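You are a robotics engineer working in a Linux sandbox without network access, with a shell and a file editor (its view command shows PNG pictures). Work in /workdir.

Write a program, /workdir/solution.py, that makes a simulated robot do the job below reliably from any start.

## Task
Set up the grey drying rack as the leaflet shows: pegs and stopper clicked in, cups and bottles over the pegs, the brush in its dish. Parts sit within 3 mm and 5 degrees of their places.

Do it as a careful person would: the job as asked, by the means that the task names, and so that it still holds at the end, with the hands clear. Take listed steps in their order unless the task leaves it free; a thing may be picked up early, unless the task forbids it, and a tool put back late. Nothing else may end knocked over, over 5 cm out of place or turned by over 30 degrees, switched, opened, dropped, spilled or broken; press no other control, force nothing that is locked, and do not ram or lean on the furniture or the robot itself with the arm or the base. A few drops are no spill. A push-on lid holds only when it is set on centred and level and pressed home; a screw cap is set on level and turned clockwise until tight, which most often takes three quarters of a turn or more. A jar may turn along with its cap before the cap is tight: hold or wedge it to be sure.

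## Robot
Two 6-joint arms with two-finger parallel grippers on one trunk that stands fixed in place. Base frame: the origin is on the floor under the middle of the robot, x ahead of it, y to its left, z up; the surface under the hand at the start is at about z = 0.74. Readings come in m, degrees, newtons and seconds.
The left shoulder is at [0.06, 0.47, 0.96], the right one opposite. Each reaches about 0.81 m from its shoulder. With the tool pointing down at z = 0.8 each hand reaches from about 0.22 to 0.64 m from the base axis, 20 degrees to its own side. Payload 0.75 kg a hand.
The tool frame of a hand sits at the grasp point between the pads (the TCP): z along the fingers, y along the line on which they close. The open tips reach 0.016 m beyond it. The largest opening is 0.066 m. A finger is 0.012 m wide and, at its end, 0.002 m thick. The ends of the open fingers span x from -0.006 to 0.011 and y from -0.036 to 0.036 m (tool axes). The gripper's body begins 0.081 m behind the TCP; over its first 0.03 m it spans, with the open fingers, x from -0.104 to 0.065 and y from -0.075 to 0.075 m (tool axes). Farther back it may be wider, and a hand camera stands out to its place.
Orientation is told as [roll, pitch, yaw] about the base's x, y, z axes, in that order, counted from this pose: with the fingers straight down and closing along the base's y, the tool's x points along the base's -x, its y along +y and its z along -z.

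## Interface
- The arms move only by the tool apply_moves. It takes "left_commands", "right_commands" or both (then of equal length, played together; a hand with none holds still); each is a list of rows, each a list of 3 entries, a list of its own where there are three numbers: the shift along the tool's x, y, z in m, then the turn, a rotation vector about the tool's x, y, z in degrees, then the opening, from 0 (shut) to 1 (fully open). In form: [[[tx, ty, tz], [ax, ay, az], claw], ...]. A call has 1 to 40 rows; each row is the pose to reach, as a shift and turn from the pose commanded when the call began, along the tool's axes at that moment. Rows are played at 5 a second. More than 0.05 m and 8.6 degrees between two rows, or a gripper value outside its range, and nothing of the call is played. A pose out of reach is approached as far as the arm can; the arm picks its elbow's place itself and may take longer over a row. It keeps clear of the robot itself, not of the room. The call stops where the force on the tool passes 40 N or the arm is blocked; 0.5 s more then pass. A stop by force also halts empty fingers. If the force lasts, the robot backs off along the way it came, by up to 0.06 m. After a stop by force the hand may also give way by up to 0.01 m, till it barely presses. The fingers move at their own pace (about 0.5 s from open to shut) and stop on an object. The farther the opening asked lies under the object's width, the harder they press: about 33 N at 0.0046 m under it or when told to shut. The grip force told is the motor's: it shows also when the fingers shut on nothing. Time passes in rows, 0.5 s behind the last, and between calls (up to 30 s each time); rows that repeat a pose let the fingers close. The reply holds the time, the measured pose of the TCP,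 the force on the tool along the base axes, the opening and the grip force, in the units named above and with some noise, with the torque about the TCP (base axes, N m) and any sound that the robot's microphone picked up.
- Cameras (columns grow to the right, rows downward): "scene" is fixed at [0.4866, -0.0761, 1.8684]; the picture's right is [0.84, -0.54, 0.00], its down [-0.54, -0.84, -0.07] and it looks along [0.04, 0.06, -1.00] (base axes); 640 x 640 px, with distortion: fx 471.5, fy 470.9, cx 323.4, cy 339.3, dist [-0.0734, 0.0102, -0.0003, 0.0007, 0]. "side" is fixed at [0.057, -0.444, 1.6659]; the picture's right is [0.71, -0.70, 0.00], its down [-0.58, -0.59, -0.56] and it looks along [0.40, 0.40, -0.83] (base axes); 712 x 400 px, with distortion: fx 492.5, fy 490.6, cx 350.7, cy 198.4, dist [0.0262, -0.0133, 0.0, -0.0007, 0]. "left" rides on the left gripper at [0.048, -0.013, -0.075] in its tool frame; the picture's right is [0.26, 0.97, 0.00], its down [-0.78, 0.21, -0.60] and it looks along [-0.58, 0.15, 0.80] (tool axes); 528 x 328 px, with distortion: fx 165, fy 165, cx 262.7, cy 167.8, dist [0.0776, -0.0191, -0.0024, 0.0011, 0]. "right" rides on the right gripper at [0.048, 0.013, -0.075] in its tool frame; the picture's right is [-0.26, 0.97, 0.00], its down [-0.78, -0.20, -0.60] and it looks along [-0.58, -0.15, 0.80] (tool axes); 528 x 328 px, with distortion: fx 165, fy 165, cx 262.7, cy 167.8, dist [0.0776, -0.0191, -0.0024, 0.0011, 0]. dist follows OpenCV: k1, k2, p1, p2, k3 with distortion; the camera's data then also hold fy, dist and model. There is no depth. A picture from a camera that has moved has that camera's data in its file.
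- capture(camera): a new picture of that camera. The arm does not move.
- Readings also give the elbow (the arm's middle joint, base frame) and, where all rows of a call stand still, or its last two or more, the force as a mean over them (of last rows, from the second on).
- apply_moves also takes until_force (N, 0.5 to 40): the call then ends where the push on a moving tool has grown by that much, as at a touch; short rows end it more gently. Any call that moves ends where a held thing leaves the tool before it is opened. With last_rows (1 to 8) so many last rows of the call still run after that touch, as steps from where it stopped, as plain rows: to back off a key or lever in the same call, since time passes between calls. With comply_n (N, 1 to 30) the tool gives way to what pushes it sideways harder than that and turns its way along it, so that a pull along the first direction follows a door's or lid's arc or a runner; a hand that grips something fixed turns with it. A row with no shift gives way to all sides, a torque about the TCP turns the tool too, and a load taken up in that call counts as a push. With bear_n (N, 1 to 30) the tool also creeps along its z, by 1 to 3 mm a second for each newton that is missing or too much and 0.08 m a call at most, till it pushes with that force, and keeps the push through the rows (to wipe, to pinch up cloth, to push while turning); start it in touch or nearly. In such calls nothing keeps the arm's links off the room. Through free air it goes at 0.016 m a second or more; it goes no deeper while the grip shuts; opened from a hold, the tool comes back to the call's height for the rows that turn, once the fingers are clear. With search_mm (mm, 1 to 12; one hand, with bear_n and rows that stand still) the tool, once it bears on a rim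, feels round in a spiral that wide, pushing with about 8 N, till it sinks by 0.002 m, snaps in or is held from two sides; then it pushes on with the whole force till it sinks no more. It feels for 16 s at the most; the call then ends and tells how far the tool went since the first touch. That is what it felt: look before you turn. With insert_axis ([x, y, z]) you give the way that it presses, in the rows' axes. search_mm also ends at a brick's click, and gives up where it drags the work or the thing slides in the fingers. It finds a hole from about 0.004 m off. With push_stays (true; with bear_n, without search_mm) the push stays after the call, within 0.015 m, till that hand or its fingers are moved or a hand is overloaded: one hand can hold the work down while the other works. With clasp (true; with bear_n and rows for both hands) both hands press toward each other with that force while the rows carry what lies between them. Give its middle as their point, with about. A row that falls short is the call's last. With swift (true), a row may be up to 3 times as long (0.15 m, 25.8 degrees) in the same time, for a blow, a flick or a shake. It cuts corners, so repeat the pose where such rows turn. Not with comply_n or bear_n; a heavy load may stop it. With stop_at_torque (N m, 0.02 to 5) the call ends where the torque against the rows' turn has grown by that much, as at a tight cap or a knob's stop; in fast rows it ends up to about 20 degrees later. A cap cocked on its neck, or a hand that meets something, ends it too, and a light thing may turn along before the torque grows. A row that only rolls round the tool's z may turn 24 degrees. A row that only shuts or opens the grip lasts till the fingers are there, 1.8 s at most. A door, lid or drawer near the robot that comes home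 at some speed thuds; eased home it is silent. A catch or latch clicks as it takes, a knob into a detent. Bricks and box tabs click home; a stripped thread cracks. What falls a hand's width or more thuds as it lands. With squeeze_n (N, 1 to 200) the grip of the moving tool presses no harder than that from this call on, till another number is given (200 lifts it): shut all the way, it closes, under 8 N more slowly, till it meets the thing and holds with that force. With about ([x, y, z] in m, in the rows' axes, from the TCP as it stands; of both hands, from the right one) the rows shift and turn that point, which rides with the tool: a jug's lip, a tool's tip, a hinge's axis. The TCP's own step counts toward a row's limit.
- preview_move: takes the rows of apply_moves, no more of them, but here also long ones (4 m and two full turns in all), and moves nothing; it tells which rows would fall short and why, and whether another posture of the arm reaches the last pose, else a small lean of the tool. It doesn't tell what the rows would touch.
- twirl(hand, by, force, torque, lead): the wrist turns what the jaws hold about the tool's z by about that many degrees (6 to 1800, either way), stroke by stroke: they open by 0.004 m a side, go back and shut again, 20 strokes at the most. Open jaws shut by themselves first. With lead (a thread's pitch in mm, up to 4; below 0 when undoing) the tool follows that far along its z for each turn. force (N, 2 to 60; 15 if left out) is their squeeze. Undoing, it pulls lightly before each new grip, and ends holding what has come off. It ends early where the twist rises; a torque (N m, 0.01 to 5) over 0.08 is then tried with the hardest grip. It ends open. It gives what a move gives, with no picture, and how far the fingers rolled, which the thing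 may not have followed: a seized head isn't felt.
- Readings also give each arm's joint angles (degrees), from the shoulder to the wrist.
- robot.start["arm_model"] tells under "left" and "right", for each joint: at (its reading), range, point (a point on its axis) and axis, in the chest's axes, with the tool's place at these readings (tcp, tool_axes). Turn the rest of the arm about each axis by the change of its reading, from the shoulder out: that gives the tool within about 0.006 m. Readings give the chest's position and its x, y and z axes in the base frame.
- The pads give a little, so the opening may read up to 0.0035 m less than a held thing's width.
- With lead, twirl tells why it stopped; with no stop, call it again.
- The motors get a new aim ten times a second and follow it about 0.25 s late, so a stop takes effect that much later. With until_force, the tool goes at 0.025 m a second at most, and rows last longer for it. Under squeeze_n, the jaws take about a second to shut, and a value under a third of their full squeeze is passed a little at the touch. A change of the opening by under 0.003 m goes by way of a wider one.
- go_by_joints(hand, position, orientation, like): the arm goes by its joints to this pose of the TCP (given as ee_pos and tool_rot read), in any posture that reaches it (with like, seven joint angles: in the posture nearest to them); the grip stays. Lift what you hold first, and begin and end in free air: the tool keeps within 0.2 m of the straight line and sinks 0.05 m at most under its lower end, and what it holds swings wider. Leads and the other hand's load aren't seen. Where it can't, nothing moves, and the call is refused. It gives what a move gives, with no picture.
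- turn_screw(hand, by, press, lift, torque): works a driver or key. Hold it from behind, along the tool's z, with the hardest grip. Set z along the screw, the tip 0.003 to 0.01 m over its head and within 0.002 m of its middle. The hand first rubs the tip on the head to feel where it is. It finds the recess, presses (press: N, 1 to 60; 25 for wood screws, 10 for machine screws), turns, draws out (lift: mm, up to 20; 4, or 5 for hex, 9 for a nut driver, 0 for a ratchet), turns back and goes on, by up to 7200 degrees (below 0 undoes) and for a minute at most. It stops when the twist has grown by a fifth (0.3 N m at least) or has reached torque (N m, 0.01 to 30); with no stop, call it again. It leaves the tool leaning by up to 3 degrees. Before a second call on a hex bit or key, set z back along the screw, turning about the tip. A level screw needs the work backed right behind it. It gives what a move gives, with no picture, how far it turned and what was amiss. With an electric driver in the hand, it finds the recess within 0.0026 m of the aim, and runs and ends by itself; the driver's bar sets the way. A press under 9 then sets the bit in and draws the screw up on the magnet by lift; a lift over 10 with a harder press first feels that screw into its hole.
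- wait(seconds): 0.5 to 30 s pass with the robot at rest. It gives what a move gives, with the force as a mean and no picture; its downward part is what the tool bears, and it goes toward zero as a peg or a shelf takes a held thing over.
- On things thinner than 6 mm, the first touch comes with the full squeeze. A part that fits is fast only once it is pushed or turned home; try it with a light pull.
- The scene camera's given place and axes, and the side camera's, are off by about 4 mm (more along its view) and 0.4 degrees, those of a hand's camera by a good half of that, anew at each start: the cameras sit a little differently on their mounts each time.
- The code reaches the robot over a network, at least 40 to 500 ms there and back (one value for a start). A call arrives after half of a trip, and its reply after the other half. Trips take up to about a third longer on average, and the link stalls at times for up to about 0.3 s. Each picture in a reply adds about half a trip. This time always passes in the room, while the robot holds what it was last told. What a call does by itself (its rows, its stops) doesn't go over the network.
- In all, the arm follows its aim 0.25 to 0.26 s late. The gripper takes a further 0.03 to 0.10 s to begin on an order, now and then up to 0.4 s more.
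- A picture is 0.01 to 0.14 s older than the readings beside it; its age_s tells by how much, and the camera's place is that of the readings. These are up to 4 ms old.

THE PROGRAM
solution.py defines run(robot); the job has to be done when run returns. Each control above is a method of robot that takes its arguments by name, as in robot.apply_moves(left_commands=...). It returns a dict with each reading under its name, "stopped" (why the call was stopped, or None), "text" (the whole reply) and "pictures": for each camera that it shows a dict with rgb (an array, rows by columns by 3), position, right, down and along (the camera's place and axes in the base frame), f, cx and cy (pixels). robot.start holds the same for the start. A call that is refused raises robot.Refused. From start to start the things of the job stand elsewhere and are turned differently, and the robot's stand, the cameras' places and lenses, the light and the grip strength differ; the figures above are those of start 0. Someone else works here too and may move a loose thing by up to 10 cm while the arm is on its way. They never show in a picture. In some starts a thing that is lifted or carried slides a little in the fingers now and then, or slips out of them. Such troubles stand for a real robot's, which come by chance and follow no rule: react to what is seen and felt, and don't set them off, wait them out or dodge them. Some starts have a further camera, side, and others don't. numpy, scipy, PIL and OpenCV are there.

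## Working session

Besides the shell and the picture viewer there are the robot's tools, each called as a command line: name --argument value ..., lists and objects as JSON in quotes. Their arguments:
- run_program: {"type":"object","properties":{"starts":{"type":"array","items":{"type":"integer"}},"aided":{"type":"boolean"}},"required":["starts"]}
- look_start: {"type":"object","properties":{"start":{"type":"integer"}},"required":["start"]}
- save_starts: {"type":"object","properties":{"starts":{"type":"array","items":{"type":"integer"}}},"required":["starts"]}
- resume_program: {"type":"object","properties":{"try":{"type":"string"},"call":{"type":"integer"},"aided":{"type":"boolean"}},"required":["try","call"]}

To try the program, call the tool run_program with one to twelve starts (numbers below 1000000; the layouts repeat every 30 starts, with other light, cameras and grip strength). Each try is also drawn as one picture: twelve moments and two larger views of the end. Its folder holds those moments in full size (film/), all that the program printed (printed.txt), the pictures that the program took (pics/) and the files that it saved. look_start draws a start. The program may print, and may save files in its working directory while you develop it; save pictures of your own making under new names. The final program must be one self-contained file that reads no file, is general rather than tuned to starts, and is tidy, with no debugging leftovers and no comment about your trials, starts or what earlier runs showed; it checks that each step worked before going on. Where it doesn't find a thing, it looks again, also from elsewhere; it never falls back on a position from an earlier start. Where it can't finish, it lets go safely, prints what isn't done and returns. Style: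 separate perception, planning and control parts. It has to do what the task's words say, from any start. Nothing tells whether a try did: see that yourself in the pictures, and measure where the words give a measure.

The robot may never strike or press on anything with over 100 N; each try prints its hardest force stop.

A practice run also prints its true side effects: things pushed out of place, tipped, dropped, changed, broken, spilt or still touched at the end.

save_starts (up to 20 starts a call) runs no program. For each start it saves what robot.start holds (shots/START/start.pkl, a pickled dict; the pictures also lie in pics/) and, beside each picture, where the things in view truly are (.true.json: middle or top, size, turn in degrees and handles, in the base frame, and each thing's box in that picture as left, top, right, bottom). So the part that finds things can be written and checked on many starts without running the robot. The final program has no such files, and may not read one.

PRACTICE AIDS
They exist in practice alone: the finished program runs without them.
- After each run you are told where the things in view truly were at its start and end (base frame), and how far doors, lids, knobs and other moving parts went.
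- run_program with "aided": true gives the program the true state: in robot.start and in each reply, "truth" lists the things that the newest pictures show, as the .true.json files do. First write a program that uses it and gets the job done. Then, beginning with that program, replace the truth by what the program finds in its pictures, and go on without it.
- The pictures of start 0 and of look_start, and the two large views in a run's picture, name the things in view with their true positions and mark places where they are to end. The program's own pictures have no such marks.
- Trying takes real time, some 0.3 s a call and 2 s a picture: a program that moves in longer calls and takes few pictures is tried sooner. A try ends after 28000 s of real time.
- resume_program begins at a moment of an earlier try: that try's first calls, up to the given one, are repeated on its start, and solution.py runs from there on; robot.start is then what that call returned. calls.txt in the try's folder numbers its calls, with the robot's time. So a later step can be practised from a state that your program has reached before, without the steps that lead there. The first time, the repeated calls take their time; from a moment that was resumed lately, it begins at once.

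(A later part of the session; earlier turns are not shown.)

```bash
cd /workdir; cat src/30_plan.py src/40_control.py
```

```text
# ----------------------------------------------------------------------------
# Planning: grasps and paths that are within reach and clear of things
# ----------------------------------------------------------------------------

LONGEST_STRETCH = 0.594
EASY_STRETCH = 0.565
EASY_TILT = 18
HOVER = 0.012
LONGEST_SLIDE = 0.02
MIDDLE_SPOTS = [(0.29, y) for y in (0.0, -0.04, 0.04, -0.07, 0.07)]
SIDE_SPOTS = np.array([(0.31, 0.29), (0.31, 0.39), (0.26, 0.26), (0.33, 0.48)])
TABLE_SPOTS = [*SIDE_SPOTS, *SIDE_SPOTS * [1, -1], (0.29, 0.0), (0.215, 0.0)]


def edge_points(corners, spacing):
    """Points spread over the lines between all pairs of corners."""
    points = np.vstack([np.linspace(a, b, 2 + int(np.linalg.norm(b - a) / spacing))
                        for i, a in enumerate(corners) for b in corners[:i]])
    return points[np.unique(np.rint(points / spacing), axis=0, return_index=True)[1]]


FINGER_POINTS = np.vstack([edge_points(hull, 0.008) for hull in FINGER_HULLS] + FINGER_HULLS)
BODY_POINTS = np.vstack([np.vstack([edge_points(box_corners(*box), 0.014), box_corners(*box)]) for box in HAND_BOXES])


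def hand_points(gap):
    return np.vstack([BODY_POINTS] + [FINGER_POINTS * flip + shift for flip, shift in finger_sides(gap)])


def solid_points(shape):
    heights = np.union1d(shape.profile[:, 1], np.arange(0, shape.height, 0.015))
    return np.vstack([circle(np.interp(z, *shape.profile.T[::-1]), z, 12) for z in heights])


def distance_to_things(points, things):
    """The least distance from some points to the (shape, pose) pairs; zero where they touch."""
    least, low, high = 1.0, points.min(0), points.max(0)
    for shape, pose in things:
        middle = pose.p + pose.axis * shape.height / 2
        if np.linalg.norm(middle - np.clip(middle, low, high)) > np.hypot(shape.radius, shape.height / 2) + 0.04:
            continue
        local = pose.inverse().apply(points)
        r, z = np.hypot(local[:, :1], local[:, 1:2]), local[:, 2:]
        lower, upper = shape.profile[:-1], shape.profile[1:]
        beside = np.maximum(r - np.maximum(lower[:, 0], upper[:, 0]), 0)
        beyond = np.maximum(np.maximum(z - upper[:, 1], lower[:, 1] - z), 0)
        least = min(least, float(np.hypot(beside, beyond).min()))
    return least


def distance_to_room(points):
    """The least distance from some points to the robot's platform and the leaflet, less a margin."""
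    x, y, z = points.T
    platform = np.maximum(x - PLATFORM_EDGE, z - PLATFORM_Z)
    leaflet = np.maximum((LEAFLET_FOOT + LEAFLET_SLOPE * (z - TABLE_Z) - x) * 0.86, np.abs(y) - LEAFLET_HALF)
    return float(min(platform.min(), leaflet.min())) - 0.008


def room_for(points, poses, things):
    """The least clearance of points that ride with the tool through some poses."""
    placed = [pose.apply(points) for pose in poses]
    return min(min(distance_to_things(p, things), distance_to_room(p)) for p in placed)


def between(a, b, shares):
    step = a.step_to(b)
    return [a.nudged(share * step) for share in shares]


def along(waypoints, spacing=0.02):
    """Poses close together on the straight lines through some waypoints."""
    poses = []
    for a, b in zip(waypoints, waypoints[1:]):
        step = a.step_to(b)
        count = 1 + int((np.linalg.norm(step[:3]) + 0.1 * np.linalg.norm(step[3:])) / spacing)
        poses += between(a, b, np.arange(1, count + 1) / count)
    return poses


def backed_off(pose, distance):
    return pose.shifted(-distance * pose.axis)


def grasp_pose(shape, pose, azimuth, tilt):
    """The tool's pose for holding a thing; azimuth and tilt are counted in the thing's own frame."""
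    R = pose.R @ tool_axes(azimuth, tilt)
    depth = max(shape.grip_depth, 0.0195 - shape.depth_under(shape.grip_height, pose.lean))
    return Pose(pose.p + shape.grip_height * pose.axis - R @ [PAD_MIDDLE, 0, depth], R)


def stand_off(shape, tilt):
    """How far back from its grasp the fingertips are clear of a thing."""
    c, s = np.cos(np.radians(tilt)), np.sin(np.radians(tilt))
    end = shape.height - shape.grip_height if c > 0 else shape.grip_height
    return 0.018 - shape.grip_depth + min((end + 0.014) / max(abs(c), 0.01), (shape.radius + 0.014) / max(abs(s), 0.01))


def opening_for(shape, fallen):
    """How wide the fingers are as they come to a thing; a fallen one may lie close to others."""
    return min(FULL_GAP, shape.grip_width + 0.02) if fallen else FULL_GAP


def easy_axes(arm, point, swing=0):
    """The attitude in which an arm most easily holds its tool at a point, swung round by some degrees."""
    return tool_axes(heading(point - arm.chain.shoulder) + swing, EASY_TILT)


class Transfer:
    """How one arm takes a thing to a target pose; shape is the variant that tells where it is gripped."""

    def __init__(self, arm, shape, tilt, take_azimuth, put_azimuth, target, cost=0.0):
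        self.arm, self.shape, self.tilt, self.target, self.cost = arm, shape, tilt, target, cost
        self.take_azimuth, self.put_azimuth = take_azimuth, put_azimuth


class GraspPlanner:
    """Finds ways to handle one part among the others; swing varies them from one attempt to the next."""

    TILTS = sorted(range(-150, 151, 5), key=lambda tilt: abs(tilt - EASY_TILT))
    AZIMUTHS = np.arange(-180, 180, 15)
    SPINS = np.array([rot_z(azimuth) for azimuth in AZIMUTHS])

    def __init__(self, world, shape, thing=None, swing=0):
        self.world, self.shape, self.thing, self.swing = world, shape, thing, swing
        self.things = world.obstacles(thing)

    def clear_of_ground(self, points, tool, pose):
        """Whether the hand keeps above the level that the part at pose rests on, and above a rack beside it."""
        placed, level = tool.apply(points), pose.p[2] - self.shape.depth_under(0, pose.lean)
        higher = self.world.over_rack(placed) & ~self.world.over_rack(middle_of(self.shape, pose))
        return np.all(placed[:, 2] - np.where(higher, TABLE_Z + RACK_FLOOR, level) > 0.0025 - 0.1 * points[:, 2])

    def best_azimuth(self, arm, pose, tilt, lift, bound=np.inf, fallen=False):
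        """The cheapest way to hold the part at a pose with this tilt: (cost, azimuth), or None if none is under bound."""
        points = hand_points(opening_for(self.shape, fallen))
        first = 0 if pose.lean > 1 else heading(pose.p - arm.chain.shoulder)
        axes = pose.R @ self.SPINS @ tool_axes(first, tilt)
        turn, swung = (turn_between(axes, easy_axes(arm, pose.p, swing)) for swing in (0, self.swing))
        pitch, roll = np.degrees(np.arctan2(-axes[:, 2, 0], -axes[:, 2, 2])), 57.3 * axes[:, 2, 1]
        costs = (swung / 45) ** 2 + ((pitch - EASY_TILT) / 36) ** 2 + (roll / 15) ** 2
        costs[(turn > 136) | (pitch < (-36 if fallen else -16)) | (pitch > 61) | (np.abs(roll) > 35)] = np.inf
        best = None
        for cost, azimuth in sorted(zip(costs, first + self.AZIMUTHS)):
            if cost >= bound:
                break
            grasp = grasp_pose(self.shape, pose, azimuth, tilt)
            poses = [grasp, backed_off(grasp, stand_off(self.shape, tilt) / 2), grasp.raised(lift)]
            stretch = max(map(arm.stretch, poses))
            if stretch > LONGEST_STRETCH or not self.clear_of_ground(points, grasp, pose) or not arm.chain.reaches(grasp):
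                continue
            room = room_for(points, poses, self.things)
            cost += (max(stretch - EASY_STRETCH, 0) / 0.02) ** 2 + (max(0.016 - room, 0) / 0.006) ** 2
            if room > 0.003 and cost < bound:
                best, bound = (cost, azimuth), cost
        return best

    def transfer(self, arms, source, targets, lift=0.03):
        """The cheapest Transfer from a pose to one of some others, or None; lift is how far it is lowered at the end."""
        best, bound = None, np.inf
        for arm, tilt in ((arm, tilt) for arm in arms for tilt in self.TILTS):
            take = self.best_azimuth(arm, source, tilt, 0.05, bound, source.lean > 1)
            for target in targets if take else ():
                put = self.best_azimuth(arm, target, tilt, lift, bound - take[0])
                if put:
                    bound = take[0] + put[0]
                    best = Transfer(arm, self.shape, tilt, take[1], put[1], target, bound)
        return best

    def has_room(self, pose, room):
        points = pose.apply(solid_points(self.shape))
        return (distance_to_things(points, self.things) > room and distance_to_room(points) > 0
                and not self.world.over_rack(points, 0.012).any())

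    def free_spots(self, spots):
        """Upright poses at those of some places on the table that are well clear of everything."""
        return [pose for pose in (Pose([x, y, TABLE_Z]) for x, y in spots) if self.has_room(pose, 0.035)]

    def any_spots(self):
        """Upright poses where parts as wide as this one have stood before, and on the bare table."""
        vacated = [thing.pose for thing in self.world.vacated[::-1] if thing.shape.radius >= self.shape.radius]
        return [pose for pose in vacated if self.has_room(pose, 0.012)][:5] + self.free_spots(TABLE_SPOTS)

    def righting(self, arms, source):
        """A Transfer that stands a fallen part up, or lets it go so nearly upright that it rights itself."""
        spots = self.any_spots()
        return self.transfer(arms, source, spots) or self.transfer(arms, source, [
            resting(self.shape, spot.p, self.shape.tipping_lean / 2, heading(spot.p - arm.chain.shoulder) + turn)
            for spot in spots for arm in arms for turn in (0, -45, 45)])

    def laying_ready(self, arms, source):
        """A Transfer that lays a fallen part down so that a second grip can right it."""
        shape = self.shape
        release = np.clip(source.lean, shape.lying_lean, (shape.lying_lean + shape.upending_lean) / 2)
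        for turn, spot in ((turn, spot) for turn in (0, -45, 45, -90, 90) for spot in self.any_spots()):
            arm = min(arms, key=lambda arm: np.linalg.norm(spot.p - arm.chain.shoulder))
            target, lying = (resting(shape, spot.p, lean, heading(spot.p - arm.chain.shoulder) + turn)
                             for lean in (release, shape.lying_lean))
            plan = self.has_room(lying, 0.025) and self.transfer(arms, source, [target])
            if plan and self.righting([arm], lying):
                return plan
        return None

    def bringing_near(self, arms, source):
        """A Transfer that sets a part that is upside down where an arm can turn it over."""
        for spot in self.free_spots(TABLE_SPOTS) if source.lean > 150 else ():
            arm = min(arms, key=lambda arm: np.linalg.norm(spot.p - arm.chain.shoulder))
            target = resting(self.shape, spot.p, 180, heading(spot.p - arm.chain.shoulder))
            plan = self.transfer(arms, source, [target])
            if plan and self.laying_ready([arm], target):
                return plan
        return None

    def rescue(self, arms, source):
        """A Transfer that rights a fallen part or brings that nearer, by the first of its grips that allows one."""
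        for shape in self.shape.variants:
            planner = GraspPlanner(self.world, shape, self.thing, self.swing)
            able = [arm for arm in arms if any(planner.best_azimuth(arm, source, tilt, 0.05, fallen=True) for tilt in self.TILTS)]
            for way in (planner.righting, planner.laying_ready, planner.bringing_near) if able else ():
                plan = way(able, source)
                if plan:
                    return plan
        return None

    def putting_down(self, arm, tilt):
        """A Transfer that frees a hand which holds the part with some tilt, leaving it upright if that can be."""
        for lean in (0, self.shape.tipping_lean / 2, self.shape.lying_lean, 60):
            for turn, spot in ((turn, spot) for turn in (0, 180, -45, 45) for spot in self.any_spots()):
                target = resting(self.shape, spot.p, lean, heading(spot.p - arm.chain.shoulder) + turn)
                way = self.has_room(target, 0.012) and self.best_azimuth(arm, target, tilt, 0.03)
                if way:
                    return Transfer(arm, self.shape, tilt, way[1], way[1], target)
        return None

    def looks(self, arms, pose):
        """Up to three (arm, tool pose) pairs for a slanting look at the part, each from another side."""
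        middle, looks = middle_of(self.shape, pose), []
        arms = sorted(arms, key=lambda arm: np.linalg.norm(middle - arm.chain.shoulder))
        for arm, turn in ((arm, turn) for arm in arms for turn in (0, -40, 40)):
            for tilt, away in ((25, 0.08), (45, 0.08), (10, 0.1), (25, 0.14), (45, 0.14)):
                R = tool_axes(heading(middle - arm.chain.shoulder) + self.swing + turn, tilt)
                look = Pose(middle - R @ [0.015, 0, away + self.shape.height / 3], R)
                if (arm.stretch(look) < LONGEST_STRETCH and arm.chain.reaches(look)
                        and room_for(hand_points(FULL_GAP), [look], self.things) > 0.012):
                    looks.append((arm, look))
                    break
        return looks[:3]


def in_way_of_rack(shape, pose, start, goal):
    """Whether the rack would meet a thing as it slides from start to goal."""
    return any(np.all(np.abs(rack.inverse().apply(pose.p)[:2]) < RACK_HALF + shape.radius + [0.025, 0.005])
               for rack in along([start, goal])) and pose.p[2] < TRAY_Z - 0.002


def within_reach(arm, pose):
    """The pose, drawn towards the shoulder as far as its reach demands."""
    inward = unit((arm.chain.shoulder - pose.p) * [1, 1, 0])
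    while arm.stretch(pose) > LONGEST_STRETCH + 0.002 and pose.p[2] < 1.3:
        pose = pose.shifted(0.002 * inward)
    return pose


def leg(chain, q, goal):
    """Waypoints from a posture to a goal: straight on or, where the wrist could not follow that, by the joints."""
    if chain.follows(along([chain.forward(q)[0], goal], 0.04), q):
        return [goal]
    end = chain.posture(goal)
    count = 1 + int(np.abs(end - q).max() / 0.2)
    return [chain.forward(q + (end - q) * k / count)[0] for k in range(1, count)] + [goal]


def plan_route(arm, goal, points, lowest, things):
    """Waypoints to a goal, up, across and down, no higher than clearance demands.

    points ride with the tool; none of them may cross below the height lowest."""
    chain, start = arm.chain, arm.pose
    floor = lowest - min((points @ pose.R[2]).min() for pose in (start, goal))
    ends = min(room_for(points, [start, goal], things), 0.02)
    best, best_room = None, -1.0
    for height in floor + np.arange(0, 0.21, 0.015):
        over = [within_reach(arm, pose.raised(max(height - pose.p[2], 0))) for pose in (start, goal)]
        across = over[:1] + leg(chain, chain.posture(over[0]), over[1])
        crossing = along(across)
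        away = [pose for pose in crossing if min(np.linalg.norm(pose.p - end.p) for end in over) > 0.04]
        room = min(room_for(points, over + crossing, things) + 0.02 - ends, room_for(points, away, things) if away else 1,
                   min(pose.apply(points)[:, 2].min() for pose in crossing) - lowest + 0.025)
        if room > best_room + 0.001:
            best, best_room = across, room
        if room > 0.018:
            break
    return leg(chain, chain.inverse(start, arm.q), best[0]) + best[1:] + [goal]
# ----------------------------------------------------------------------------
# Control: soft arms with friction, steered by their readings
# ----------------------------------------------------------------------------

SAG = np.radians([0.0, -1.27, -0.45, 0.0, 0.0, 0.0])    # command minus reading, midway through the slack
SLACK = np.radians([0.1, 0.68, 0.15, 0.08, 0.08, 0.08])
FAST, STEADY, SLOW = 0.16, 0.09, 0.03                   # metres a second
ROW_TIME = 0.2
CREEP = 0.4                                             # outwards, for each metre that it is held up


class Arm:
    """One arm: what it reads, what it was last told, and where it truly is."""

    def __init__(self, start, side):
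        self.side, self.sign = side, 1 if side == "left" else -1
        self.chain = Chain(start, side)
        mount = self.reading(start).inverse() @ stated_pose(start["pictures"][side])
        self.calibration = Calibration(self.chain, mount)
        self.read(start)
        self.aim, self.sag, self.opening = self.q.copy(), SAG.copy(), 1.0

    def reading(self, reply):
        return Pose(reply[self.side + "_ee_pos"], axes_of_reading(reply[self.side + "_tool_rot"]))

    def read(self, reply):
        seed = np.radians(reply[self.side + "_joint angles"])[Chain.MOVING]
        self.q = self.chain.inverse(self.reading(reply), seed)
        self.gap = reply[self.side + "_finger_gap"]

    @property
    def pose(self):
        return self.calibration.tool(self.q)

    def stretch(self, pose):
        return self.chain.stretch(pose.shifted(-self.calibration.base))

    def aims_along(self, path):
        """Joint commands that lead through true poses, each joint's slack being taken up where it turns round."""
        q, lead, aims = self.q, self.aim - self.q, []
        for pose in path:
            target = self.calibration.joints_for(pose, q)
            sag = SAG + (self.sag - SAG) * np.exp(-np.abs(target - self.q).max() / 0.3)
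            lead = np.clip(lead + sag - self.sag + 12 * (target - q), sag - SLACK, sag + SLACK)
            aims.append(target + lead)
            q, self.sag = target, sag
        return aims

    def learn_slack(self, before, last_step):
        """After a free move, note where in its slack each joint has come to rest."""
        lead = self.aim - self.q
        moved = (np.abs(self.q - before) > 0.002) & ((self.q - before) * last_step > 0)
        self.sag = np.where(moved, lead - np.sign(last_step) * SLACK, np.clip(self.sag, lead - SLACK, lead + SLACK))

    def forget_command(self):
        """After a stop the robot has taken a new aim near where the arm is."""
        self.sag = SAG.copy()
        self.aim = self.q + SAG

    def rows_to(self, aims):
        base = self.chain.forward(self.aim)[0].inverse()
        steps = [base @ self.chain.forward(aim)[0] for aim in aims]
        return [[step.p.tolist(), np.degrees(rotvec(step.R)).tolist(), self.opening] for step in steps]


def timed(start, waypoints, speed):
    """One pose a row through the waypoints, starting and ending each leg gently."""
    poses = []
    for a, b in zip([start] + waypoints, waypoints):
        step = a.step_to(b)
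        length = max(np.linalg.norm(step[:3]), 0.3 * np.linalg.norm(step[3:]))
        if length > 0.0005 or b is waypoints[-1]:
            count = 1 + int(1.3 * length / (speed * ROW_TIME))
            t = np.arange(1, count + 1) / count
            poses += between(a, b, 0.4 * t + 0.6 * t * t * (3 - 2 * t))
    return poses


class Rig:
    """The robot's arms and cameras."""

    def __init__(self, robot):
        self.robot = robot
        self.left, self.right = self.arms = [Arm(robot.start, side) for side in ("left", "right")]
        self.gains = {}
        self.scene_shift = np.zeros(3)
        self.clicked = False

    def take_in(self, reply):
        for arm in self.arms:
            arm.read(reply)
        self.clicked |= any(line.startswith("heard") and ("snap" in line or "click" in line)
                            for line in reply["text"].splitlines())

    def picture(self, camera):
        return self.robot.capture(camera=camera)["pictures"][camera]

    def scene_view(self):
        picture = self.picture("scene")
        view = View(picture, stated_pose(picture).shifted(self.scene_shift), self.gains.get("scene", 1.0))
        for arm in self.arms:
            blind_arm(view, arm.chain, arm.q)
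        return view

    def hand_view(self, arm):
        picture = self.picture(arm.side)
        arm.q = arm.chain.inverse(stated_pose(picture) @ arm.calibration.stated_mount.inverse(), arm.q)
        view = View(picture, arm.calibration.camera(arm.q), self.gains.get(arm.side, 1.0))
        blind_fingers(view, arm.pose, arm.gap)
        return view

    def go_by_joints(self, arm, pose):
        """Go to a pose as the motors read it, after which the arm's command is known."""
        try:
            self.take_in(self.robot.go_by_joints(hand=arm.side, position=pose.p.tolist(),
                                                 orientation=reading_of_axes(pose.R).tolist()))
            arm.aim, arm.sag = arm.chain.inverse(pose, arm.q), SAG.copy()
        except self.robot.Refused:
            arm.forget_command()

    def play(self, aims):
        """Play joint commands, given for each arm that moves; tell why it stopped, if it did."""
        count = max(map(len, aims.values()))
        aims = {arm: own + own[-1:] * (count - len(own)) for arm, own in aims.items()}
        aims = self.spaced(aims)
        for first in range(0, len(next(iter(aims.values()))), 40):
            part = {arm: own[first:first + 40] for arm, own in aims.items()}
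            try:
                reply = self.robot.apply_moves(**{arm.side + "_commands": arm.rows_to(own) for arm, own in part.items()})
            except self.robot.Refused as refusal:
                return f"was refused its move ({refusal})"
            self.take_in(reply)
            for arm, own in part.items():
                arm.aim = own[-1]
            if reply["stopped"] or "short by" in reply["text"]:
                for arm in part:
                    arm.forget_command()
                return f"has stopped ({reply['stopped'] or 'out of reach'})"
        return None

    @staticmethod
    def spaced(aims):
        """The same commands, with rows put in where two lie too far apart for one step."""
        pieces = 1
        for arm, own in aims.items():
            poses = [arm.chain.forward(q)[0] for q in [arm.aim] + own]
            steps = np.array([a.step_to(b) for a, b in zip(poses, poses[1:])])
            size = np.maximum(np.linalg.norm(steps[:, :3], axis=1) / 0.046, np.linalg.norm(steps[:, 3:], axis=1) / 0.135)
            pieces = np.maximum(pieces, 1 + size.astype(int))
        return {arm: [a + (b - a) * (k + 1) / n for a, b, n in zip([arm.aim] + own, own, pieces) for k in range(n)]
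                for arm, own in aims.items()}

    def move_together(self, routes, speed=FAST, free=True):
        """Lead each given arm through its true waypoints; free tells that nothing will hold it up."""
        before = {arm: arm.q for arm in routes}
        paths = {arm: timed(arm.pose, waypoints, speed) for arm, waypoints in routes.items()}
        aims = {arm: arm.aims_along(path) for arm, path in paths.items()}
        last = {arm: own[-1] - ([arm.aim] + own)[-2] for arm, own in aims.items()}
        stopped = self.play({arm: own + own[-1:] for arm, own in aims.items()})
        if free and not stopped:
            for arm in routes:
                arm.learn_slack(before[arm], last[arm])
        return stopped

    def move(self, arm, *waypoints, speed=FAST, free=True):
        return self.move_together({arm: list(waypoints)}, speed, free)

    def settle(self, arm, goal, across=0.001, height=0.002, tries=5):
        """Correct until the tool is this close to goal, asking a little less if the arm keeps hunting round it."""
        for attempt in range(tries):
            miss = arm.pose.step_to(goal) / (1 + 0.25 * max(attempt - 2, 0))
            if np.hypot(*miss[:2]) < across and abs(miss[2]) < height and np.linalg.norm(miss[3:]) < 0.015:
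                return
            self.move(arm, goal, speed=SLOW)

    def bear_down(self, arm, goal, contact):
        """Aim at a goal that lies below a contact at the given height, allowing for the arm's outward creep."""
        inward = unit((arm.chain.shoulder - goal.p) * [1, 1, 0])
        return self.move(arm, goal.shifted(CREEP * max(contact - goal.p[2], 0) * inward), speed=SLOW, free=False)

    def set_gap(self, arm, gap):
        """Move the fingers, the joints resting in the middle of their slack so that they do not creep."""
        arm.opening = float(np.clip(gap / FULL_GAP, 0, 1))
        return self.play({arm: [arm.q + arm.sag] * 3})
```

```bash
cd /workdir; cat src/45_skills.py
```

```text
# ----------------------------------------------------------------------------
# Skills: single actions, each guided and checked by the cameras
# ----------------------------------------------------------------------------

class Trouble(Exception):
    """A step has not worked."""


class Load:
    """A part in a hand; grip is its pose in the tool's frame."""

    def __init__(self, plan, shape, grip):
        self.plan, self.arm, self.shape, self.grip = plan, plan.arm, shape, grip

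    @property
    def pose(self):
        return self.arm.pose @ self.grip

    @property
    def tilt(self):
        return heading(-self.grip.axis[[2, 0]])

    def tool_for(self, target):
        """The tool's pose that brings the part to a target pose."""
        R = target.R @ tool_axes(self.plan.put_azimuth, self.plan.tilt)
        R = rot_between(R @ self.grip.axis, target.axis) @ R
        return Pose(target.p - R @ self.grip.p, R)

    def is_held(self):
        return self.arm.gap > 0.5 * self.plan.shape.grip_width

    def points(self):
        """Points on the hand and on the part, both where it is and where it may slide to."""
        part = self.grip.apply(solid_points(self.shape))
        return np.vstack([hand_points(self.arm.gap), part, part - LONGEST_SLIDE * self.arm.pose.R[2]])


class Skills:
    def __init__(self, rig, world):
        self.rig, self.world = rig, world
        self.load = None

    # --- moving about

    @staticmethod
    def rest_pose(arm):
        return Pose([0.25, 0.42 * arm.sign, 0.98], tool_axes(0, 0))

    def move(self, arm, *waypoints, speed=FAST):
        stopped = self.rig.move(arm, *waypoints, speed=speed)
        if stopped:
            raise Trouble(f"the {arm.side} arm {stopped}")

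    def travel(self, arm, goal):
        """Go to a pose over all that stands in the way, the other arm having made room."""
        for other in self.rig.arms:
            if other is not arm:
                self.park(other)
        self.cross(arm, goal)

    def cross(self, arm, goal):
        points = self.load.points() if self.load and self.load.arm is arm else hand_points(arm.gap)
        self.move(arm, *plan_route(arm, goal, points, TABLE_Z + 0.035, self.world.obstacles()))

    def park(self, arm):
        if np.linalg.norm(arm.pose.p - self.rest_pose(arm).p) > 0.04:
            self.cross(arm, self.rest_pose(arm))

    def open(self, arm):
        if arm.opening < 1:
            self.rig.set_gap(arm, FULL_GAP)

    # --- calibration

    def find_fingers(self, arm):
        """Measure where the camera sits on the hand, from the open fingers against the bare table."""
        self.open(arm)
        for y in (0.3, 0.2, 0.4):
            self.travel(arm, Pose([0.27, y * arm.sign, 0.9], tool_axes(0, -10)))
            view = View(self.rig.picture(arm.side), arm.calibration.stated_mount)
            fit = fit_pose(view, lambda pose: finger_marks(view, pose, arm.gap), Pose(), [0.003] * 3 + [1e-5] * 3, 8, (5, 3, 2))
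            note("fingers", mm(fit.pose.p), fit.support)  # DEV
            if fit.good(0.6):
                arm.calibration.mount = arm.calibration.stated_mount.shifted(-fit.pose.p)
                return

    def calibrate(self, arm):
        """Look at the bare rack from several sides, to learn where the arm truly is."""
        world, balances = self.world, []
        calibration = arm.calibration = arm.calibration.afresh()
        for x, y, z, azimuth, tilt in ((-0.12, 0.06, 0.88, 0, 0), (-0.09, 0.10, 0.86, -40, 5), (-0.14, 0.05, 0.84, 0, 30),
                                       (-0.06, 0.05, 0.86, -45, 35), (-0.20, -0.04, 0.83, -30, 25),
                                       (-0.07, 0.13, 0.85, -70, 20), (-0.22, 0.12, 0.82, -20, 20),
                                       (-0.04, 0.03, 0.81, -45, 45)):
            goal = Pose([world.rack.p[0] + x, y * arm.sign, z], tool_axes(azimuth * arm.sign, tilt))
            self.travel(arm, within_reach(arm, goal))
            view = self.rig.hand_view(arm)
            if len(calibration.sightings) < 3:
                view.pose = aim_at_studs(view, world.rack.apply(np.c_[STUDS, np.full(len(STUDS), 0.007)])) or view.pose
            spread = [0.005] * 3 + [0.02] * 3
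            fit = fit_pose(view, lambda pose: rack_marks(view, pose, world.on_rack(), ribs=False), world.rack, spread, 6, (4, 3))
            fit = fit_pose(view, lambda pose: rack_marks(view, pose, world.on_rack()), world.rack, spread, 0, (3, 2, 2), fit.pose)
            note("cal", arm.side, pstr(world.rack.step_to(fit.pose)), "%.2f" % fit.support, fit.count)  # DEV
            if fit.good(0.6, 80):
                calibration.learn(arm.q, view.pose, fit, world.rack, np.zeros(6))
                balances.append(grey_balance(view, fit.pose))
        self.park(arm)
        before = world.rack
        self.locate_rack()
        if np.linalg.norm(world.rack.p - before.p) > 0.003 or len(balances) < 5:
            raise Trouble(f"the {arm.side} hand's camera cannot make out the rack")
        world.rack = before
        self.rig.gains[arm.side] = np.median(balances, 0)

    def centre_on_arms(self):
        """What both calibrations put down to the arms' bases is the scene camera's error: move it there."""
        shift = np.mean([arm.calibration.base for arm in self.rig.arms], 0) * [1, 1, 0]
        for arm in self.rig.arms:
            arm.calibration.base[:] -= shift
        self.rig.scene_shift -= shift
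        self.world.rack = self.world.rack.shifted(-shift)

    # --- looking

    def locate_rack(self):
        """Find the rack afresh in a scene picture, which is handed back."""
        world, view = self.world, self.rig.scene_view()
        fits = [fit_rack(view, guess, world.on_rack(), 0.01, 3, ribs=False)
                for guess in (world.rack, find_rack(view, world.on_rack())) if guess]
        fit = max(fits, key=lambda fit: fit.support, default=Fit(None))
        note("rack located", [(mm(fit.pose.p), round(fit.pose.yaw, 1), round(fit.support, 2)) for fit in fits])  # DEV
        if not fit.good(0.5):
            raise Trouble("the rack cannot be made out")
        world.rack = lying_flat(fit.pose)
        return view

    def look_for(self, shape):
        """The loose parts of a kind; if none is seen, it looks again with the hands away, then from the hands."""
        rig, world = self.rig, self.world
        world.survey(rig.scene_view())
        if not world.loose_of(shape):
            for arm in rig.arms:
                self.park(arm)
            world.survey(rig.scene_view())
        for arm in rig.arms:
            for x, y, azimuth, tilt in ((0.24, 0.36, 0, -10), (0.52, 0.36, 0, 10), (0.26, 0.1, -60, 0), (0.45, 0.13, -30, 15)):
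                if not world.loose_of(shape):
                    self.travel(arm, within_reach(arm, Pose([x, y * arm.sign, 0.96], tool_axes(azimuth * arm.sign, tilt))))
                    world.survey(rig.hand_view(arm), adding=True)
        if not world.loose_of(shape):
            world.dismissed.clear()
            raise Trouble(f"the {shape.name} is not in sight")
        return world.loose_of(shape)

    def sight_rack(self, view, doubt, hiding=()):
        """Refine the rack's place from a hand's picture if it shows enough of it, some things hiding a part."""
        world = self.world
        cover = cover_of(view, world.loose_things() + list(hiding), 3)
        if sum(map(len, rack_marks(view, world.rack, world.on_rack(), cover))) < 60:
            note("rack out of sight")  # DEV
            return
        fit = fit_rack(view, world.rack, world.on_rack(), doubt, int(4 + 600 * doubt), cover)
        note("rack seen", pstr(lying_flat(world.rack).step_to(fit.pose)), "%.2f" % fit.support, fit.count)  # DEV
        shot("rack", view, rack_marks(view, fit.pose, world.on_rack(), cover))  # DEV
        if not fit.good(0.5, 25):
            raise Trouble("the rack is not where it was")
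        world.rack = fit.pose

    def recognise(self, arm, thing, doubtful=False):
        """Find a loose thing near its supposed place in a hand's picture, however it lies; tell whether it is there."""
        world, shape, view = self.world, thing.shape, self.rig.hand_view(arm)
        cover = cover_before(view, thing.pose, world.obstacles(thing))
        fit = fit_loose(view, shape, thing.pose, 0.01, 14, cover)
        note("take", shape.name, pstr(thing.pose.step_to(fit.pose)), "%.2f" % fit.support, fit.count)  # DEV
        if doubtful or not fit.good(0.75, 20):
            hidden = cover | cover_of(view, [item for item in world.obstacles(thing) if item[0].colour == shape.colour])
            rating, pose = find_fallen(view, shape, thing.middle[:2], hidden, world.ground_at)
            other = fit_loose(view, shape, pose, 0.003, 0, cover)
            note("or", mm(pose.p), "lean %.0f to %.0f" % (pose.lean, heading(pose.axis)), "rating %.2f support %.2f" % (rating, other.support))  # DEV
            if rating > 0 and other.support > fit.support + (0.0 if doubtful else 0.15):
                fit = other
        shot("take", view, [solid_marks(view, shape, fit.pose, cover)])  # DEV
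        if fit.good(0.45, 20):
            thing.pose = untwisted(right_way_round(view, shape, fit.pose))
        return fit.good(0.45, 20)

    def examine(self, thing, looks):
        """Find out from close by how a thing lies, by two of some (arm, tool pose) looks."""
        seen = 0
        for arm, look in looks:
            self.open(arm)
            self.travel(arm, look)
            seen += self.recognise(arm, thing, doubtful=True)
            if seen == 2:
                break
        if not seen:
            self.world.dismiss(thing)
            raise Trouble(f"the {thing.shape.name} is not where it seemed to be")

    def follow(self, arm, thing, doubt, search):
        """Refine a loose thing's pose from a hand's picture; tell by how much its place has changed."""
        view, shape, before = self.rig.hand_view(arm), thing.shape, thing.middle
        cover = cover_before(view, thing.pose, self.world.obstacles(thing))
        fit = fit_loose(view, shape, thing.pose, doubt, search, cover)
        note("take", shape.name, pstr(thing.pose.step_to(fit.pose)), "%.2f" % fit.support, fit.count)  # DEV
        shot("take", view, [solid_marks(view, shape, fit.pose, cover)])  # DEV
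        if not fit.good(0.45, 20):
            raise Trouble(f"the {shape.name} is not where it was")
        thing.pose = Pose(fit.pose.p, rot_between(thing.pose.axis, fit.pose.axis) @ thing.pose.R)
        return np.linalg.norm(thing.middle - before)

    def sight_load(self):
        """Measure how the held part sits in the fingers, where it may have slid; the picture is handed back."""
        load = self.load
        arm, shape = load.arm, load.shape
        if not load.is_held():
            raise Trouble(f"the {shape.name} is not in the hand")
        view, tool = self.rig.hand_view(arm), arm.pose
        guess = load.pose
        cover = cover_before(view, guess, [item for item in self.world.obstacles() if item[0] in (DISH, RING)])
        fit = fit_solid(view, shape, guess, [0.0015, 0.0015, 0.002] + [0.02] * 3, 4, cover)
        if not fit.good(0.8, 20):
            slid = find_slid(view, shape, tool, load.grip, cover)
            fit = slid if slid.good(max(fit.support + 0.12, 0.6), 20) else fit
        note("held", pstr(guess.step_to(fit.pose)), "%.2f" % fit.support, fit.count, "gap", mm(arm.gap))  # DEV
        shot("held", view, [solid_marks(view, shape, fit.pose, cover)])  # DEV
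        if fit.good(0.45, 20):
            load.grip = tool.inverse() @ fit.pose
        if abs(wrap(load.tilt - load.plan.tilt)) > 12:
            load.plan.tilt = load.tilt
            raise Trouble(f"the {shape.name} has swivelled in the fingers")
        return view

    def inspect(self, thing, plan):
        """Measure a part that stands on the rack, from where a plan would grip it; give its fit on the rack."""
        world, arm, shape = self.world, plan.arm, thing.shape
        post = backed_off(grasp_pose(shape, Pose(thing.pose.p), plan.put_azimuth, plan.tilt), stand_off(shape, plan.tilt))
        if np.linalg.norm(arm.pose.step_to(post) * [1, 1, 1, 0.1, 0.1, 0.1]) > 0.02:
            self.travel(arm, post)
        view, seat = self.rig.hand_view(arm), world.rack.inverse() @ thing.pose
        self.sight_rack(view, 0.003, [(shape, thing.pose.raised(0.003))])
        place = world.place_of(seat)
        cover = cover_before(view, place, world.obstacles(thing))
        fit = fit_solid(view, shape, place, [0.003, 0.003, 0.0003] + [1e-4] * 3, 6, cover)
        askew = max((fit_solid(view, shape, place.raised(height), [0.003] * 3 + [0.06, 0.06, 1e-4], 8, cover)
                     for height in (0, 0.004, 0.008)), key=lambda fit: fit.support)
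        note("inspect", shape.name, pstr(place.step_to(fit.pose)), "%.2f" % fit.support, "| free", pstr(place.step_to(askew.pose)), "%.2f" % askew.support)  # DEV
        if askew.support > fit.support + 0.15:
            fit = askew
        shot("result", view, [solid_marks(view, shape, fit.pose, cover)])  # DEV
        if not fit.good(0.4, 20):
            raise Trouble(f"the {shape.name} is not on its place")
        thing.pose = untwisted(fit.pose)
        return world.rack.inverse() @ fit.pose

    # --- taking and putting

    def take(self, thing, plan):
        """Grip a loose thing; tell whether it has, or has found it lying otherwise than the plan supposed."""
        rig, arm, shape, supposed = self.rig, plan.arm, plan.shape, thing.pose
        back = stand_off(shape, plan.tilt)

        def grasp():
            return grasp_pose(shape, thing.pose, plan.take_azimuth, plan.tilt)

        self.open(arm)
        self.travel(arm, backed_off(grasp(), back))
        if not self.recognise(arm, thing):
            self.world.dismiss(thing)
            raise Trouble(f"the {shape.name} is not where it was")
        shift = np.linalg.norm(thing.pose.p - supposed.p)
        if shift > 0.02 or angle_between(thing.pose.axis, supposed.axis) > (15 if supposed.lean > 1 else 1):
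            return False
        thing.pose.R = rot_between(supposed.axis, thing.pose.axis) @ supposed.R
        if shift > 0.006:
            self.move(arm, backed_off(grasp(), back), speed=STEADY)
            self.follow(arm, thing, 0.005, 8)
        gap = opening_for(shape, supposed.lean > 1)
        if gap < FULL_GAP:
            rig.set_gap(arm, gap)
        rig.settle(arm, backed_off(grasp(), back), max((gap - shape.grip_width) / 8, 0.0015), 0.005)
        self.move(arm, backed_off(grasp(), 0.002), speed=SLOW)
        if self.follow(arm, thing, 0.002, 5) > 0.005:
            raise Trouble(f"the {shape.name} has moved")
        rig.settle(arm, grasp(), 0.0014, 0.002, 3)
        note("at grasp", pstr(grasp().step_to(arm.pose)))  # DEV
        rig.set_gap(arm, 0.0)
        note("gap", mm(arm.gap), "expected", mm(shape.grip_width), pstr(grasp().step_to(arm.pose)))  # DEV
        if not -0.006 < arm.gap - shape.grip_width < 0.004:
            raise Trouble(f"the fingers have not closed on the {shape.name}")
        grip = arm.pose.inverse() @ thing.pose
        grip.p[1] -= (grip.p + shape.grip_height * grip.axis)[1]
        self.world.vacate(thing)
        self.load = Load(plan, thing.shape, grip)
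        return True

    def lift_clear(self):
        """Lift the held part off the table, or clear of what it may stand over on the rack."""
        load = self.load
        rise = TRAY_Z + 0.02 - load.pose.apply(solid_points(load.shape))[:, 2].min()
        if self.world.over_rack(load.pose.p):
            rise += WAY_IN[load.shape][0]
        if rise > 0:
            self.move(load.arm, within_reach(load.arm, load.arm.pose.raised(rise)), speed=STEADY)
        fault(self, "lifted")  # DEV

    def aim_at(self, seat, doubt):
        """Measure the held part against the rack; give the tool's pose that puts it on its seat."""
        load = self.load
        self.sight_rack(self.sight_load(), doubt, [(load.shape, load.pose)])
        return load.tool_for(self.world.place_of(seat))

    def bring_over(self, seat):
        """Carry the held part over its seat and lower it until it is nearly there."""
        load = self.load
        arm, (lift, near) = load.arm, WAY_IN[load.shape]
        self.travel(arm, load.tool_for(self.world.place_of(seat)).raised(lift + HOVER))
        fault(self, "over")  # DEV
        goal = self.aim_at(seat, 0.004)
        self.move(arm, Pose([*goal.p[:2], arm.pose.p[2]], goal.R), goal.raised(near), speed=2 * SLOW)

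    def set_down(self, goal, across=0.0007, highest=0.005):
        """Lower the held part until the tool is at goal, let go and draw back; the part is handed back."""
        load, arm, shape = self.load, self.load.arm, self.load.shape
        self.rig.settle(arm, goal.raised(0.0012), across, 0.0015, 8)
        note("set down", pstr(goal.step_to(arm.pose)), force(arm))  # DEV
        if not load.is_held():
            raise Trouble(f"the {shape.name} is not in the hand")
        if arm.pose.p[2] > goal.p[2] + highest:
            raise Trouble(f"the {shape.name} does not go down")
        self.open(arm)
        note("released", pstr(goal.step_to(arm.pose)))  # DEV
        pose = untwisted(goal @ load.grip)
        if pose.lean < shape.tipping_lean:
            pose = Pose(pose.p - shape.depth_under(0, pose.lean) * UP)
        thing, self.load = Thing(shape, pose), None
        self.world.loose.append(thing)
        self.move(arm, backed_off(arm.pose, stand_off(load.plan.shape, load.plan.tilt)), speed=2 * SLOW)
        return thing

    def put_on_table(self):
        """Carry the held part to its plan's target and set it down there; the part is handed back."""
        load = self.load
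        self.lift_clear()
        self.travel(load.arm, load.tool_for(load.plan.target).raised(HOVER + 0.008))
        self.sight_load()
        return self.set_down(load.tool_for(load.plan.target), 0.004, HOVER)

    def start_in(self, seat, offset):
        """Push a held part that clicks in a little way onto its seat and let go; None if it does not go on."""
        rig, load = self.rig, self.load
        arm, started = load.arm, CLICK[load.shape][0]
        goal = self.aim_at(seat, 0.002).shifted(offset)
        rig.settle(arm, goal.raised(WAY_IN[load.shape][1]), 0.001, 0.003)
        for depth in (0.0025, 0.0055, 0.0085):
            rig.bear_down(arm, goal.raised(started - depth), goal.p[2] + started)
            note("started", pstr(goal.step_to(arm.pose)), force(arm))  # DEV
            if not load.is_held():
                raise Trouble(f"the {load.shape.name} is not in the hand")
            if arm.pose.p[2] < goal.p[2] + started:
                rig.set_gap(arm, load.shape.grip_width + 0.009)
                thing, self.load = Thing(load.shape, self.world.place_of(seat)), None
                self.world.loose.append(thing)
                return thing
        self.move(arm, goal.raised(WAY_IN[load.shape][1] + 0.003), speed=SLOW)
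        return None

    def press_home(self, shape, place, plan, offset):
        """Press a started part in with the fingertips, on its flange or its top; give how high they stopped."""
        rig, arm, (started, ledge, gap) = self.rig, plan.arm, CLICK[shape]
        R = tool_axes(plan.put_azimuth, plan.tilt)
        home = Pose(place.p + offset + ledge * UP - R @ TIP_CORNER, R)
        if arm.opening == 1:
            rig.set_gap(arm, shape.grip_width + 0.009)
        rig.settle(arm, home.raised(started + 0.005), 0.002, 0.003)
        rig.set_gap(arm, gap)
        bias = np.zeros(3)
        for depth in (-0.003, 0.002, 0.007, 0.011, 0.015, 0.019, 0.023):
            stopped = rig.bear_down(arm, home.raised(-depth).shifted(bias), min(arm.pose.p[2], home.p[2] + 0.007))
            miss = home.step_to(arm.pose)
            note("press", mm(depth), mm(bias), pstr(miss), force(arm), mm(arm.gap))  # DEV
            if stopped or rig.clicked or np.hypot(*miss[:2]) > 0.005 or miss[2] < -0.003:
                break
            bias[:2] -= 0.5 * miss[:2]
        rig.move(arm, home.raised(0.008), speed=2 * SLOW)
        self.open(arm)
        grasp = grasp_pose(shape, place, plan.put_azimuth, plan.tilt)
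        self.move(arm, backed_off(grasp, stand_off(shape, plan.tilt)), speed=STEADY)
        return miss[2]

    # --- sliding the rack

    def draw_rack(self, goal):
        """Pinch the middle of the front rim and draw the rack to goal."""
        rig, world, arm = self.rig, self.world, self.rig.left

        def pinch(rack):
            R = tool_axes(rack.yaw - 90, 10)
            return Pose(rack.apply([0.002 - RACK_HALF[0], 0, 0.0015]) - R @ TIP_MIDDLE, R)

        rig.set_gap(arm, 0.02)
        self.travel(arm, pinch(world.rack).raised(0.025))
        self.sight_rack(rig.hand_view(arm), 0.004)
        rig.settle(arm, pinch(world.rack).raised(0.009), 0.003, 0.003)
        rig.settle(arm, pinch(world.rack), 0.003, 0.001)
        rig.set_gap(arm, 0.0)
        note("pinched", pstr(pinch(world.rack).step_to(arm.pose)), force(arm), mm(arm.gap))  # DEV
        lead = np.zeros(3)
        for _ in range(5):
            if arm.gap < 0.002:
                break
            rig.move(arm, pinch(goal).shifted(lead), speed=0.05, free=False)
            miss = (arm.pose.p - pinch(goal).p) * [1, 1, 0]
            note("draw", pstr(pinch(goal).step_to(arm.pose)), force(arm), mm(arm.gap))  # DEV
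            if np.linalg.norm(miss) < 0.005:
                break
            lead = np.clip(lead - 0.9 * miss, -0.06, 0.06)
        rig.move(arm, arm.pose, speed=SLOW, free=False)
        rig.set_gap(arm, 0.014)
        self.move(arm, arm.pose.raised(0.04), speed=STEADY)
        self.open(arm)
        self.park(arm)
        self.locate_rack()
```

```bash
cd /workdir; cat src/50_job.py; ls runs | tail -20
```

```text
# ----------------------------------------------------------------------------
# The job
# ----------------------------------------------------------------------------

WORK_PLACE = Pose([0.39, -0.005, TABLE_Z + RACK_FLOOR])
PLACING = (0.0016, 0.0018, 0.002, 0.0023)       # how far off its seat a part may be, at each further look
CHECKING = (0.0021, 0.0018, 0.002, 0.0023)
SWINGS = (0, 0, 30, -30, 55, -55)               # how far the grasps are varied at each attempt


class Job:
    def __init__(self, robot):
        self.rig, self.world = Rig(robot), World()
        self.skills = Skills(self.rig, self.world)
        self.swing = 0

    def do(self):
        if RESUME: return self.go_on()  # DEV
        self.get_ready()
        checkpoint(self, "ready")  # DEV
        for shape in (DISH, BRUSH):
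            self.persist(self.ferry, shape)
        self.go_on()  # DEV
    def go_on(self):  # DEV
        self.assemble()
        report(self, "assembled")  # DEV
        self.check_all()
        self.persist(self.free_hands)
        report(self, "checked")  # DEV

    # --- when things go wrong

    def persist(self, step, *arguments):
        """Do a step, clearing up and trying again a little differently if it goes wrong."""
        for attempt, self.swing in enumerate(SWINGS, 1):
            try:
                return step(*arguments)
            except Trouble as trouble:
                note("TROUBLE", trouble)  # DEV
                if attempt == len(SWINGS):
                    raise
                print(f"Trying again, because {trouble}.")
                self.recover()

    def recover(self):
        """Free the hands, take them out of the way and find the rack and the parts again."""
        for _ in range(3):
            try:
                self.free_hands()
                self.world.survey(self.skills.locate_rack())
                return
            except Trouble as trouble:
                note("TROUBLE in recovery", trouble)  # DEV
                print(f"Clearing up again, because {trouble}.")

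    def free_hands(self):
        skills, load = self.skills, self.skills.load
        if load and load.is_held():
            load.plan = GraspPlanner(self.world, load.plan.shape).putting_down(load.arm, load.plan.tilt) or load.plan
            skills.put_on_table()
        skills.load = None
        for arm in self.rig.arms:
            if arm.pose.p[2] < 0.9:
                skills.open(arm)
                self.rig.move(arm, backed_off(arm.pose, 0.04), speed=STEADY)
            skills.park(arm)
            skills.open(arm)

    # --- getting ready

    def get_ready(self):
        rig, skills = self.rig, self.skills
        for arm in rig.arms:
            rig.go_by_joints(arm, skills.rest_pose(arm))
        self.persist(self.first_look)
        for arm in rig.arms:
            self.persist(skills.find_fingers, arm)
            self.persist(skills.calibrate, arm)
        skills.centre_on_arms()

    def first_look(self):
        view = self.skills.locate_rack()
        self.rig.gains["scene"] = grey_balance(view, self.world.rack)
        self.world.survey(self.rig.scene_view())

    # --- moving parts about

    def planner(self, thing):
        return GraspPlanner(self.world, thing.shape, thing, self.swing)

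    def choose(self, things, targets, lift, arms):
        """Of some upright things the one easiest to bring to one of some targets: (thing, plan or None)."""
        chosen, best = things[0], None
        for thing in things:
            plan = self.planner(thing).transfer(arms, thing.pose, targets, lift)
            if plan and (not best or plan.cost < best.cost):
                chosen, best = thing, plan
            if best and best.cost < 2:
                break
        if best: note("PLAN", chosen.shape.name, mm(chosen.pose.p), best.arm.side, best.tilt, round(best.take_azimuth), round(best.put_azimuth), "cost %.1f" % best.cost)  # DEV
        return chosen, best

    def pick(self, things, targets, lift, arms):
        """Grip the one of some things that is easiest to bring to a target, first righting or shifting it if need be."""
        for _ in range(6):
            if things[0].fallen:
                things = [self.right(things[0])]
                continue
            thing, plan = self.choose(things, targets, lift, arms)
            if not plan:
                thing = self.relay(thing, targets, lift, arms)
            elif self.skills.take(thing, plan):
                return plan
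            things = [thing]
        raise Trouble(f"the {things[0].shape.name} cannot be picked up")

    def right(self, thing):
        """Stand a fallen part up or, where that takes two grips, lay it ready; it is handed back."""
        arms, planner = self.rig.arms, self.planner(thing)
        self.skills.examine(thing, planner.looks(arms, thing.pose))
        if not thing.fallen:
            return thing
        return self.carry(thing, planner.rescue(arms, thing.pose))

    def relay(self, thing, targets, lift, arms):
        """Bring a part to a spot from which it can be taken to one of the targets; it is handed back."""
        planner = self.planner(thing)
        spots = [spot for spot in planner.any_spots() if planner.transfer(arms, spot, targets, lift)]
        return self.carry(thing, planner.transfer(self.rig.arms, thing.pose, spots))

    def carry(self, thing, plan):
        if not plan:
            raise Trouble(f"there is no way to move the {thing.shape.name}")
        note("CARRY", thing.shape.name, mm(thing.pose.p), "lean %.0f to %.0f" % (thing.pose.lean, heading(thing.pose.axis)), plan.arm.side, plan.tilt, round(plan.take_azimuth), round(plan.put_azimuth), mm(plan.target.p), "lean %.0f cost %.1f" % (plan.target.lean, plan.cost))  # DEV
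        return self.skills.put_on_table() if self.skills.take(thing, plan) else thing

    def set_aside(self, thing, spots, arm):
        self.pick([thing], self.planner(thing).free_spots(spots), 0.03, [arm])
        self.skills.put_on_table()

    def ferry(self, shape):
        """Pass a part across the table to the right arm, which alone can reach its place on the rack."""
        rig = self.rig
        for _ in range(4):
            thing = self.skills.look_for(shape)[0]
            if thing.pose.p[1] < -0.2:
                return
            if thing.pose.p[1] > 0.1:
                self.set_aside(thing, MIDDLE_SPOTS, rig.left)
            else:
                self.set_aside(thing, SIDE_SPOTS * [1, -1], rig.right)
        raise Trouble(f"the {shape.name} cannot be brought across")

    def fetch_rack(self):
        """Draw the rack to where both arms reach all of it, first taking things out of its way."""
        world, rig = self.world, self.rig
        world.survey(rig.scene_view())
        for thing in list(world.loose):
            if in_way_of_rack(thing.shape, thing.pose, world.rack, WORK_PLACE):
                arm = rig.left if thing.shape in CLICK else rig.right
                self.set_aside(thing, SIDE_SPOTS * [1, arm.sign], arm)
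        self.skills.draw_rack(WORK_PLACE)
        if np.linalg.norm(world.rack.p - WORK_PLACE.p) > 0.025:
            raise Trouble("the rack has not come along")

    # --- fitting the parts

    def assemble(self):
        while self.world.steps_left():
            checkpoint(self, "step %d" % len(self.world.fitted))  # DEV
            self.persist(self.fit_part, *self.world.steps_left()[0])

    def fit_part(self, shape, seat):
        world, skills = self.world, self.skills
        if np.linalg.norm(world.rack.p - WORK_PLACE.p) > 0.025 and all(part in CLICK for part, _ in world.fitted):
            self.fetch_rack()
        place = world.place_of(seat)
        for thing in world.loose:
            if thing.shape is shape and shape not in CLICK and np.linalg.norm((thing.pose.p - place.p)[:2]) < 0.006:
                if thing.pose.lean < 20:
                    return self.set_right(thing, seat, None, CHECKING)
        plan = self.pick(skills.look_for(shape), [place], WAY_IN[shape][0] + HOVER, self.rig.arms)
        skills.lift_clear()
        skills.bring_over(seat)
        if shape in CLICK:
            self.click_in(shape, seat, plan)
        else:
            self.set_right(skills.set_down(skills.aim_at(seat, 0.002)), seat, plan, PLACING)

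    def click_in(self, shape, seat, plan):
        world, skills = self.world, self.skills
        self.rig.clicked = False
        for reach in (0.0, 0.0, -0.0025, 0.0025):
            thing = skills.start_in(seat, rot_z(plan.put_azimuth) @ [reach, 0, 0])
            if thing:
                break
        else:
            raise Trouble(f"the {shape.name} does not go on")
        offset = np.zeros(3)
        for _ in range(4):
            height = skills.press_home(shape, world.place_of(seat), plan, offset)
            if self.rig.clicked:
                return world.fit(thing, seat)
            seen = skills.inspect(thing, plan)
            if abs(height) < 0.001 and seen.lean < 1 and np.linalg.norm(seen.p - seat.p) < 0.001:
                return world.fit(thing, seat)
            offset = -0.003 * unit(world.rack.R @ seen.axis * [1, 1, 0]) * (seen.lean > 1)
        raise Trouble(f"the {shape.name} does not click in")

    def set_right(self, thing, seat, plan, tolerances):
        """Check a part that stands at its seat, and shift it until it sits right."""
        world, skills, shape = self.world, self.skills, thing.shape
        if not plan or plan.tilt > 30 or shape.height > 0.1:
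            plan = self.planner(thing).transfer(self.rig.arms, Pose(thing.pose.p), [world.place_of(seat)], 0.005)
        if not plan:
            raise Trouble(f"there is no way to reach the {shape.name}")
        for look, tolerance in enumerate(tolerances, 1):
            seen = skills.inspect(thing, plan)
            miss = seen.p - seat.p
            note("RESULT", shape.name, mm(miss), "lean %.1f" % seen.lean)  # DEV
            if np.hypot(*miss[:2]) < tolerance and miss[2] < 0.002 and seen.lean < 3:
                return world.fit(thing, Pose([*seen.p[:2], seat.p[2]]))
            shifting = Transfer(plan.arm, shape, plan.tilt, plan.put_azimuth - thing.pose.yaw, plan.put_azimuth, plan.target)
            if look < len(tolerances) and skills.take(thing, shifting):
                skills.move(plan.arm, plan.arm.pose.raised(0.005), speed=SLOW)
                thing = skills.set_down(skills.aim_at(seat, 0.0015))
        raise Trouble(f"the {shape.name} does not sit right")

    def check_all(self):
        """Look once more at each part that only stands on the rack, in case a later one has shifted it."""
        world = self.world
        for shape, seat in [(shape, seat) for shape, seat in world.fitted if shape not in CLICK and shape is not DISH]:
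            world.unfit(shape, seat)
            self.assemble()


def run(robot):
    robot = spy(robot)  # DEV
    job = Job(robot)
    job = resumed(job)  # DEV
    try:
        job.do()
    except Trouble as trouble:
        job.recover()
        print(f"Stopped, because {trouble}.")
        print("Not done:", ", ".join(shape.name for shape, _ in job.world.steps_left()) or "taking the hands away")
017_start31
017_start32
017_start33
017_start34
017_start35
017_start36
017_start37
018_start100
018_start101
018_start102
018_start103
018_start104
018_start105
018_start106
018_start107
018_start108
018_start109
018_start110
018_start111
019_start110
```

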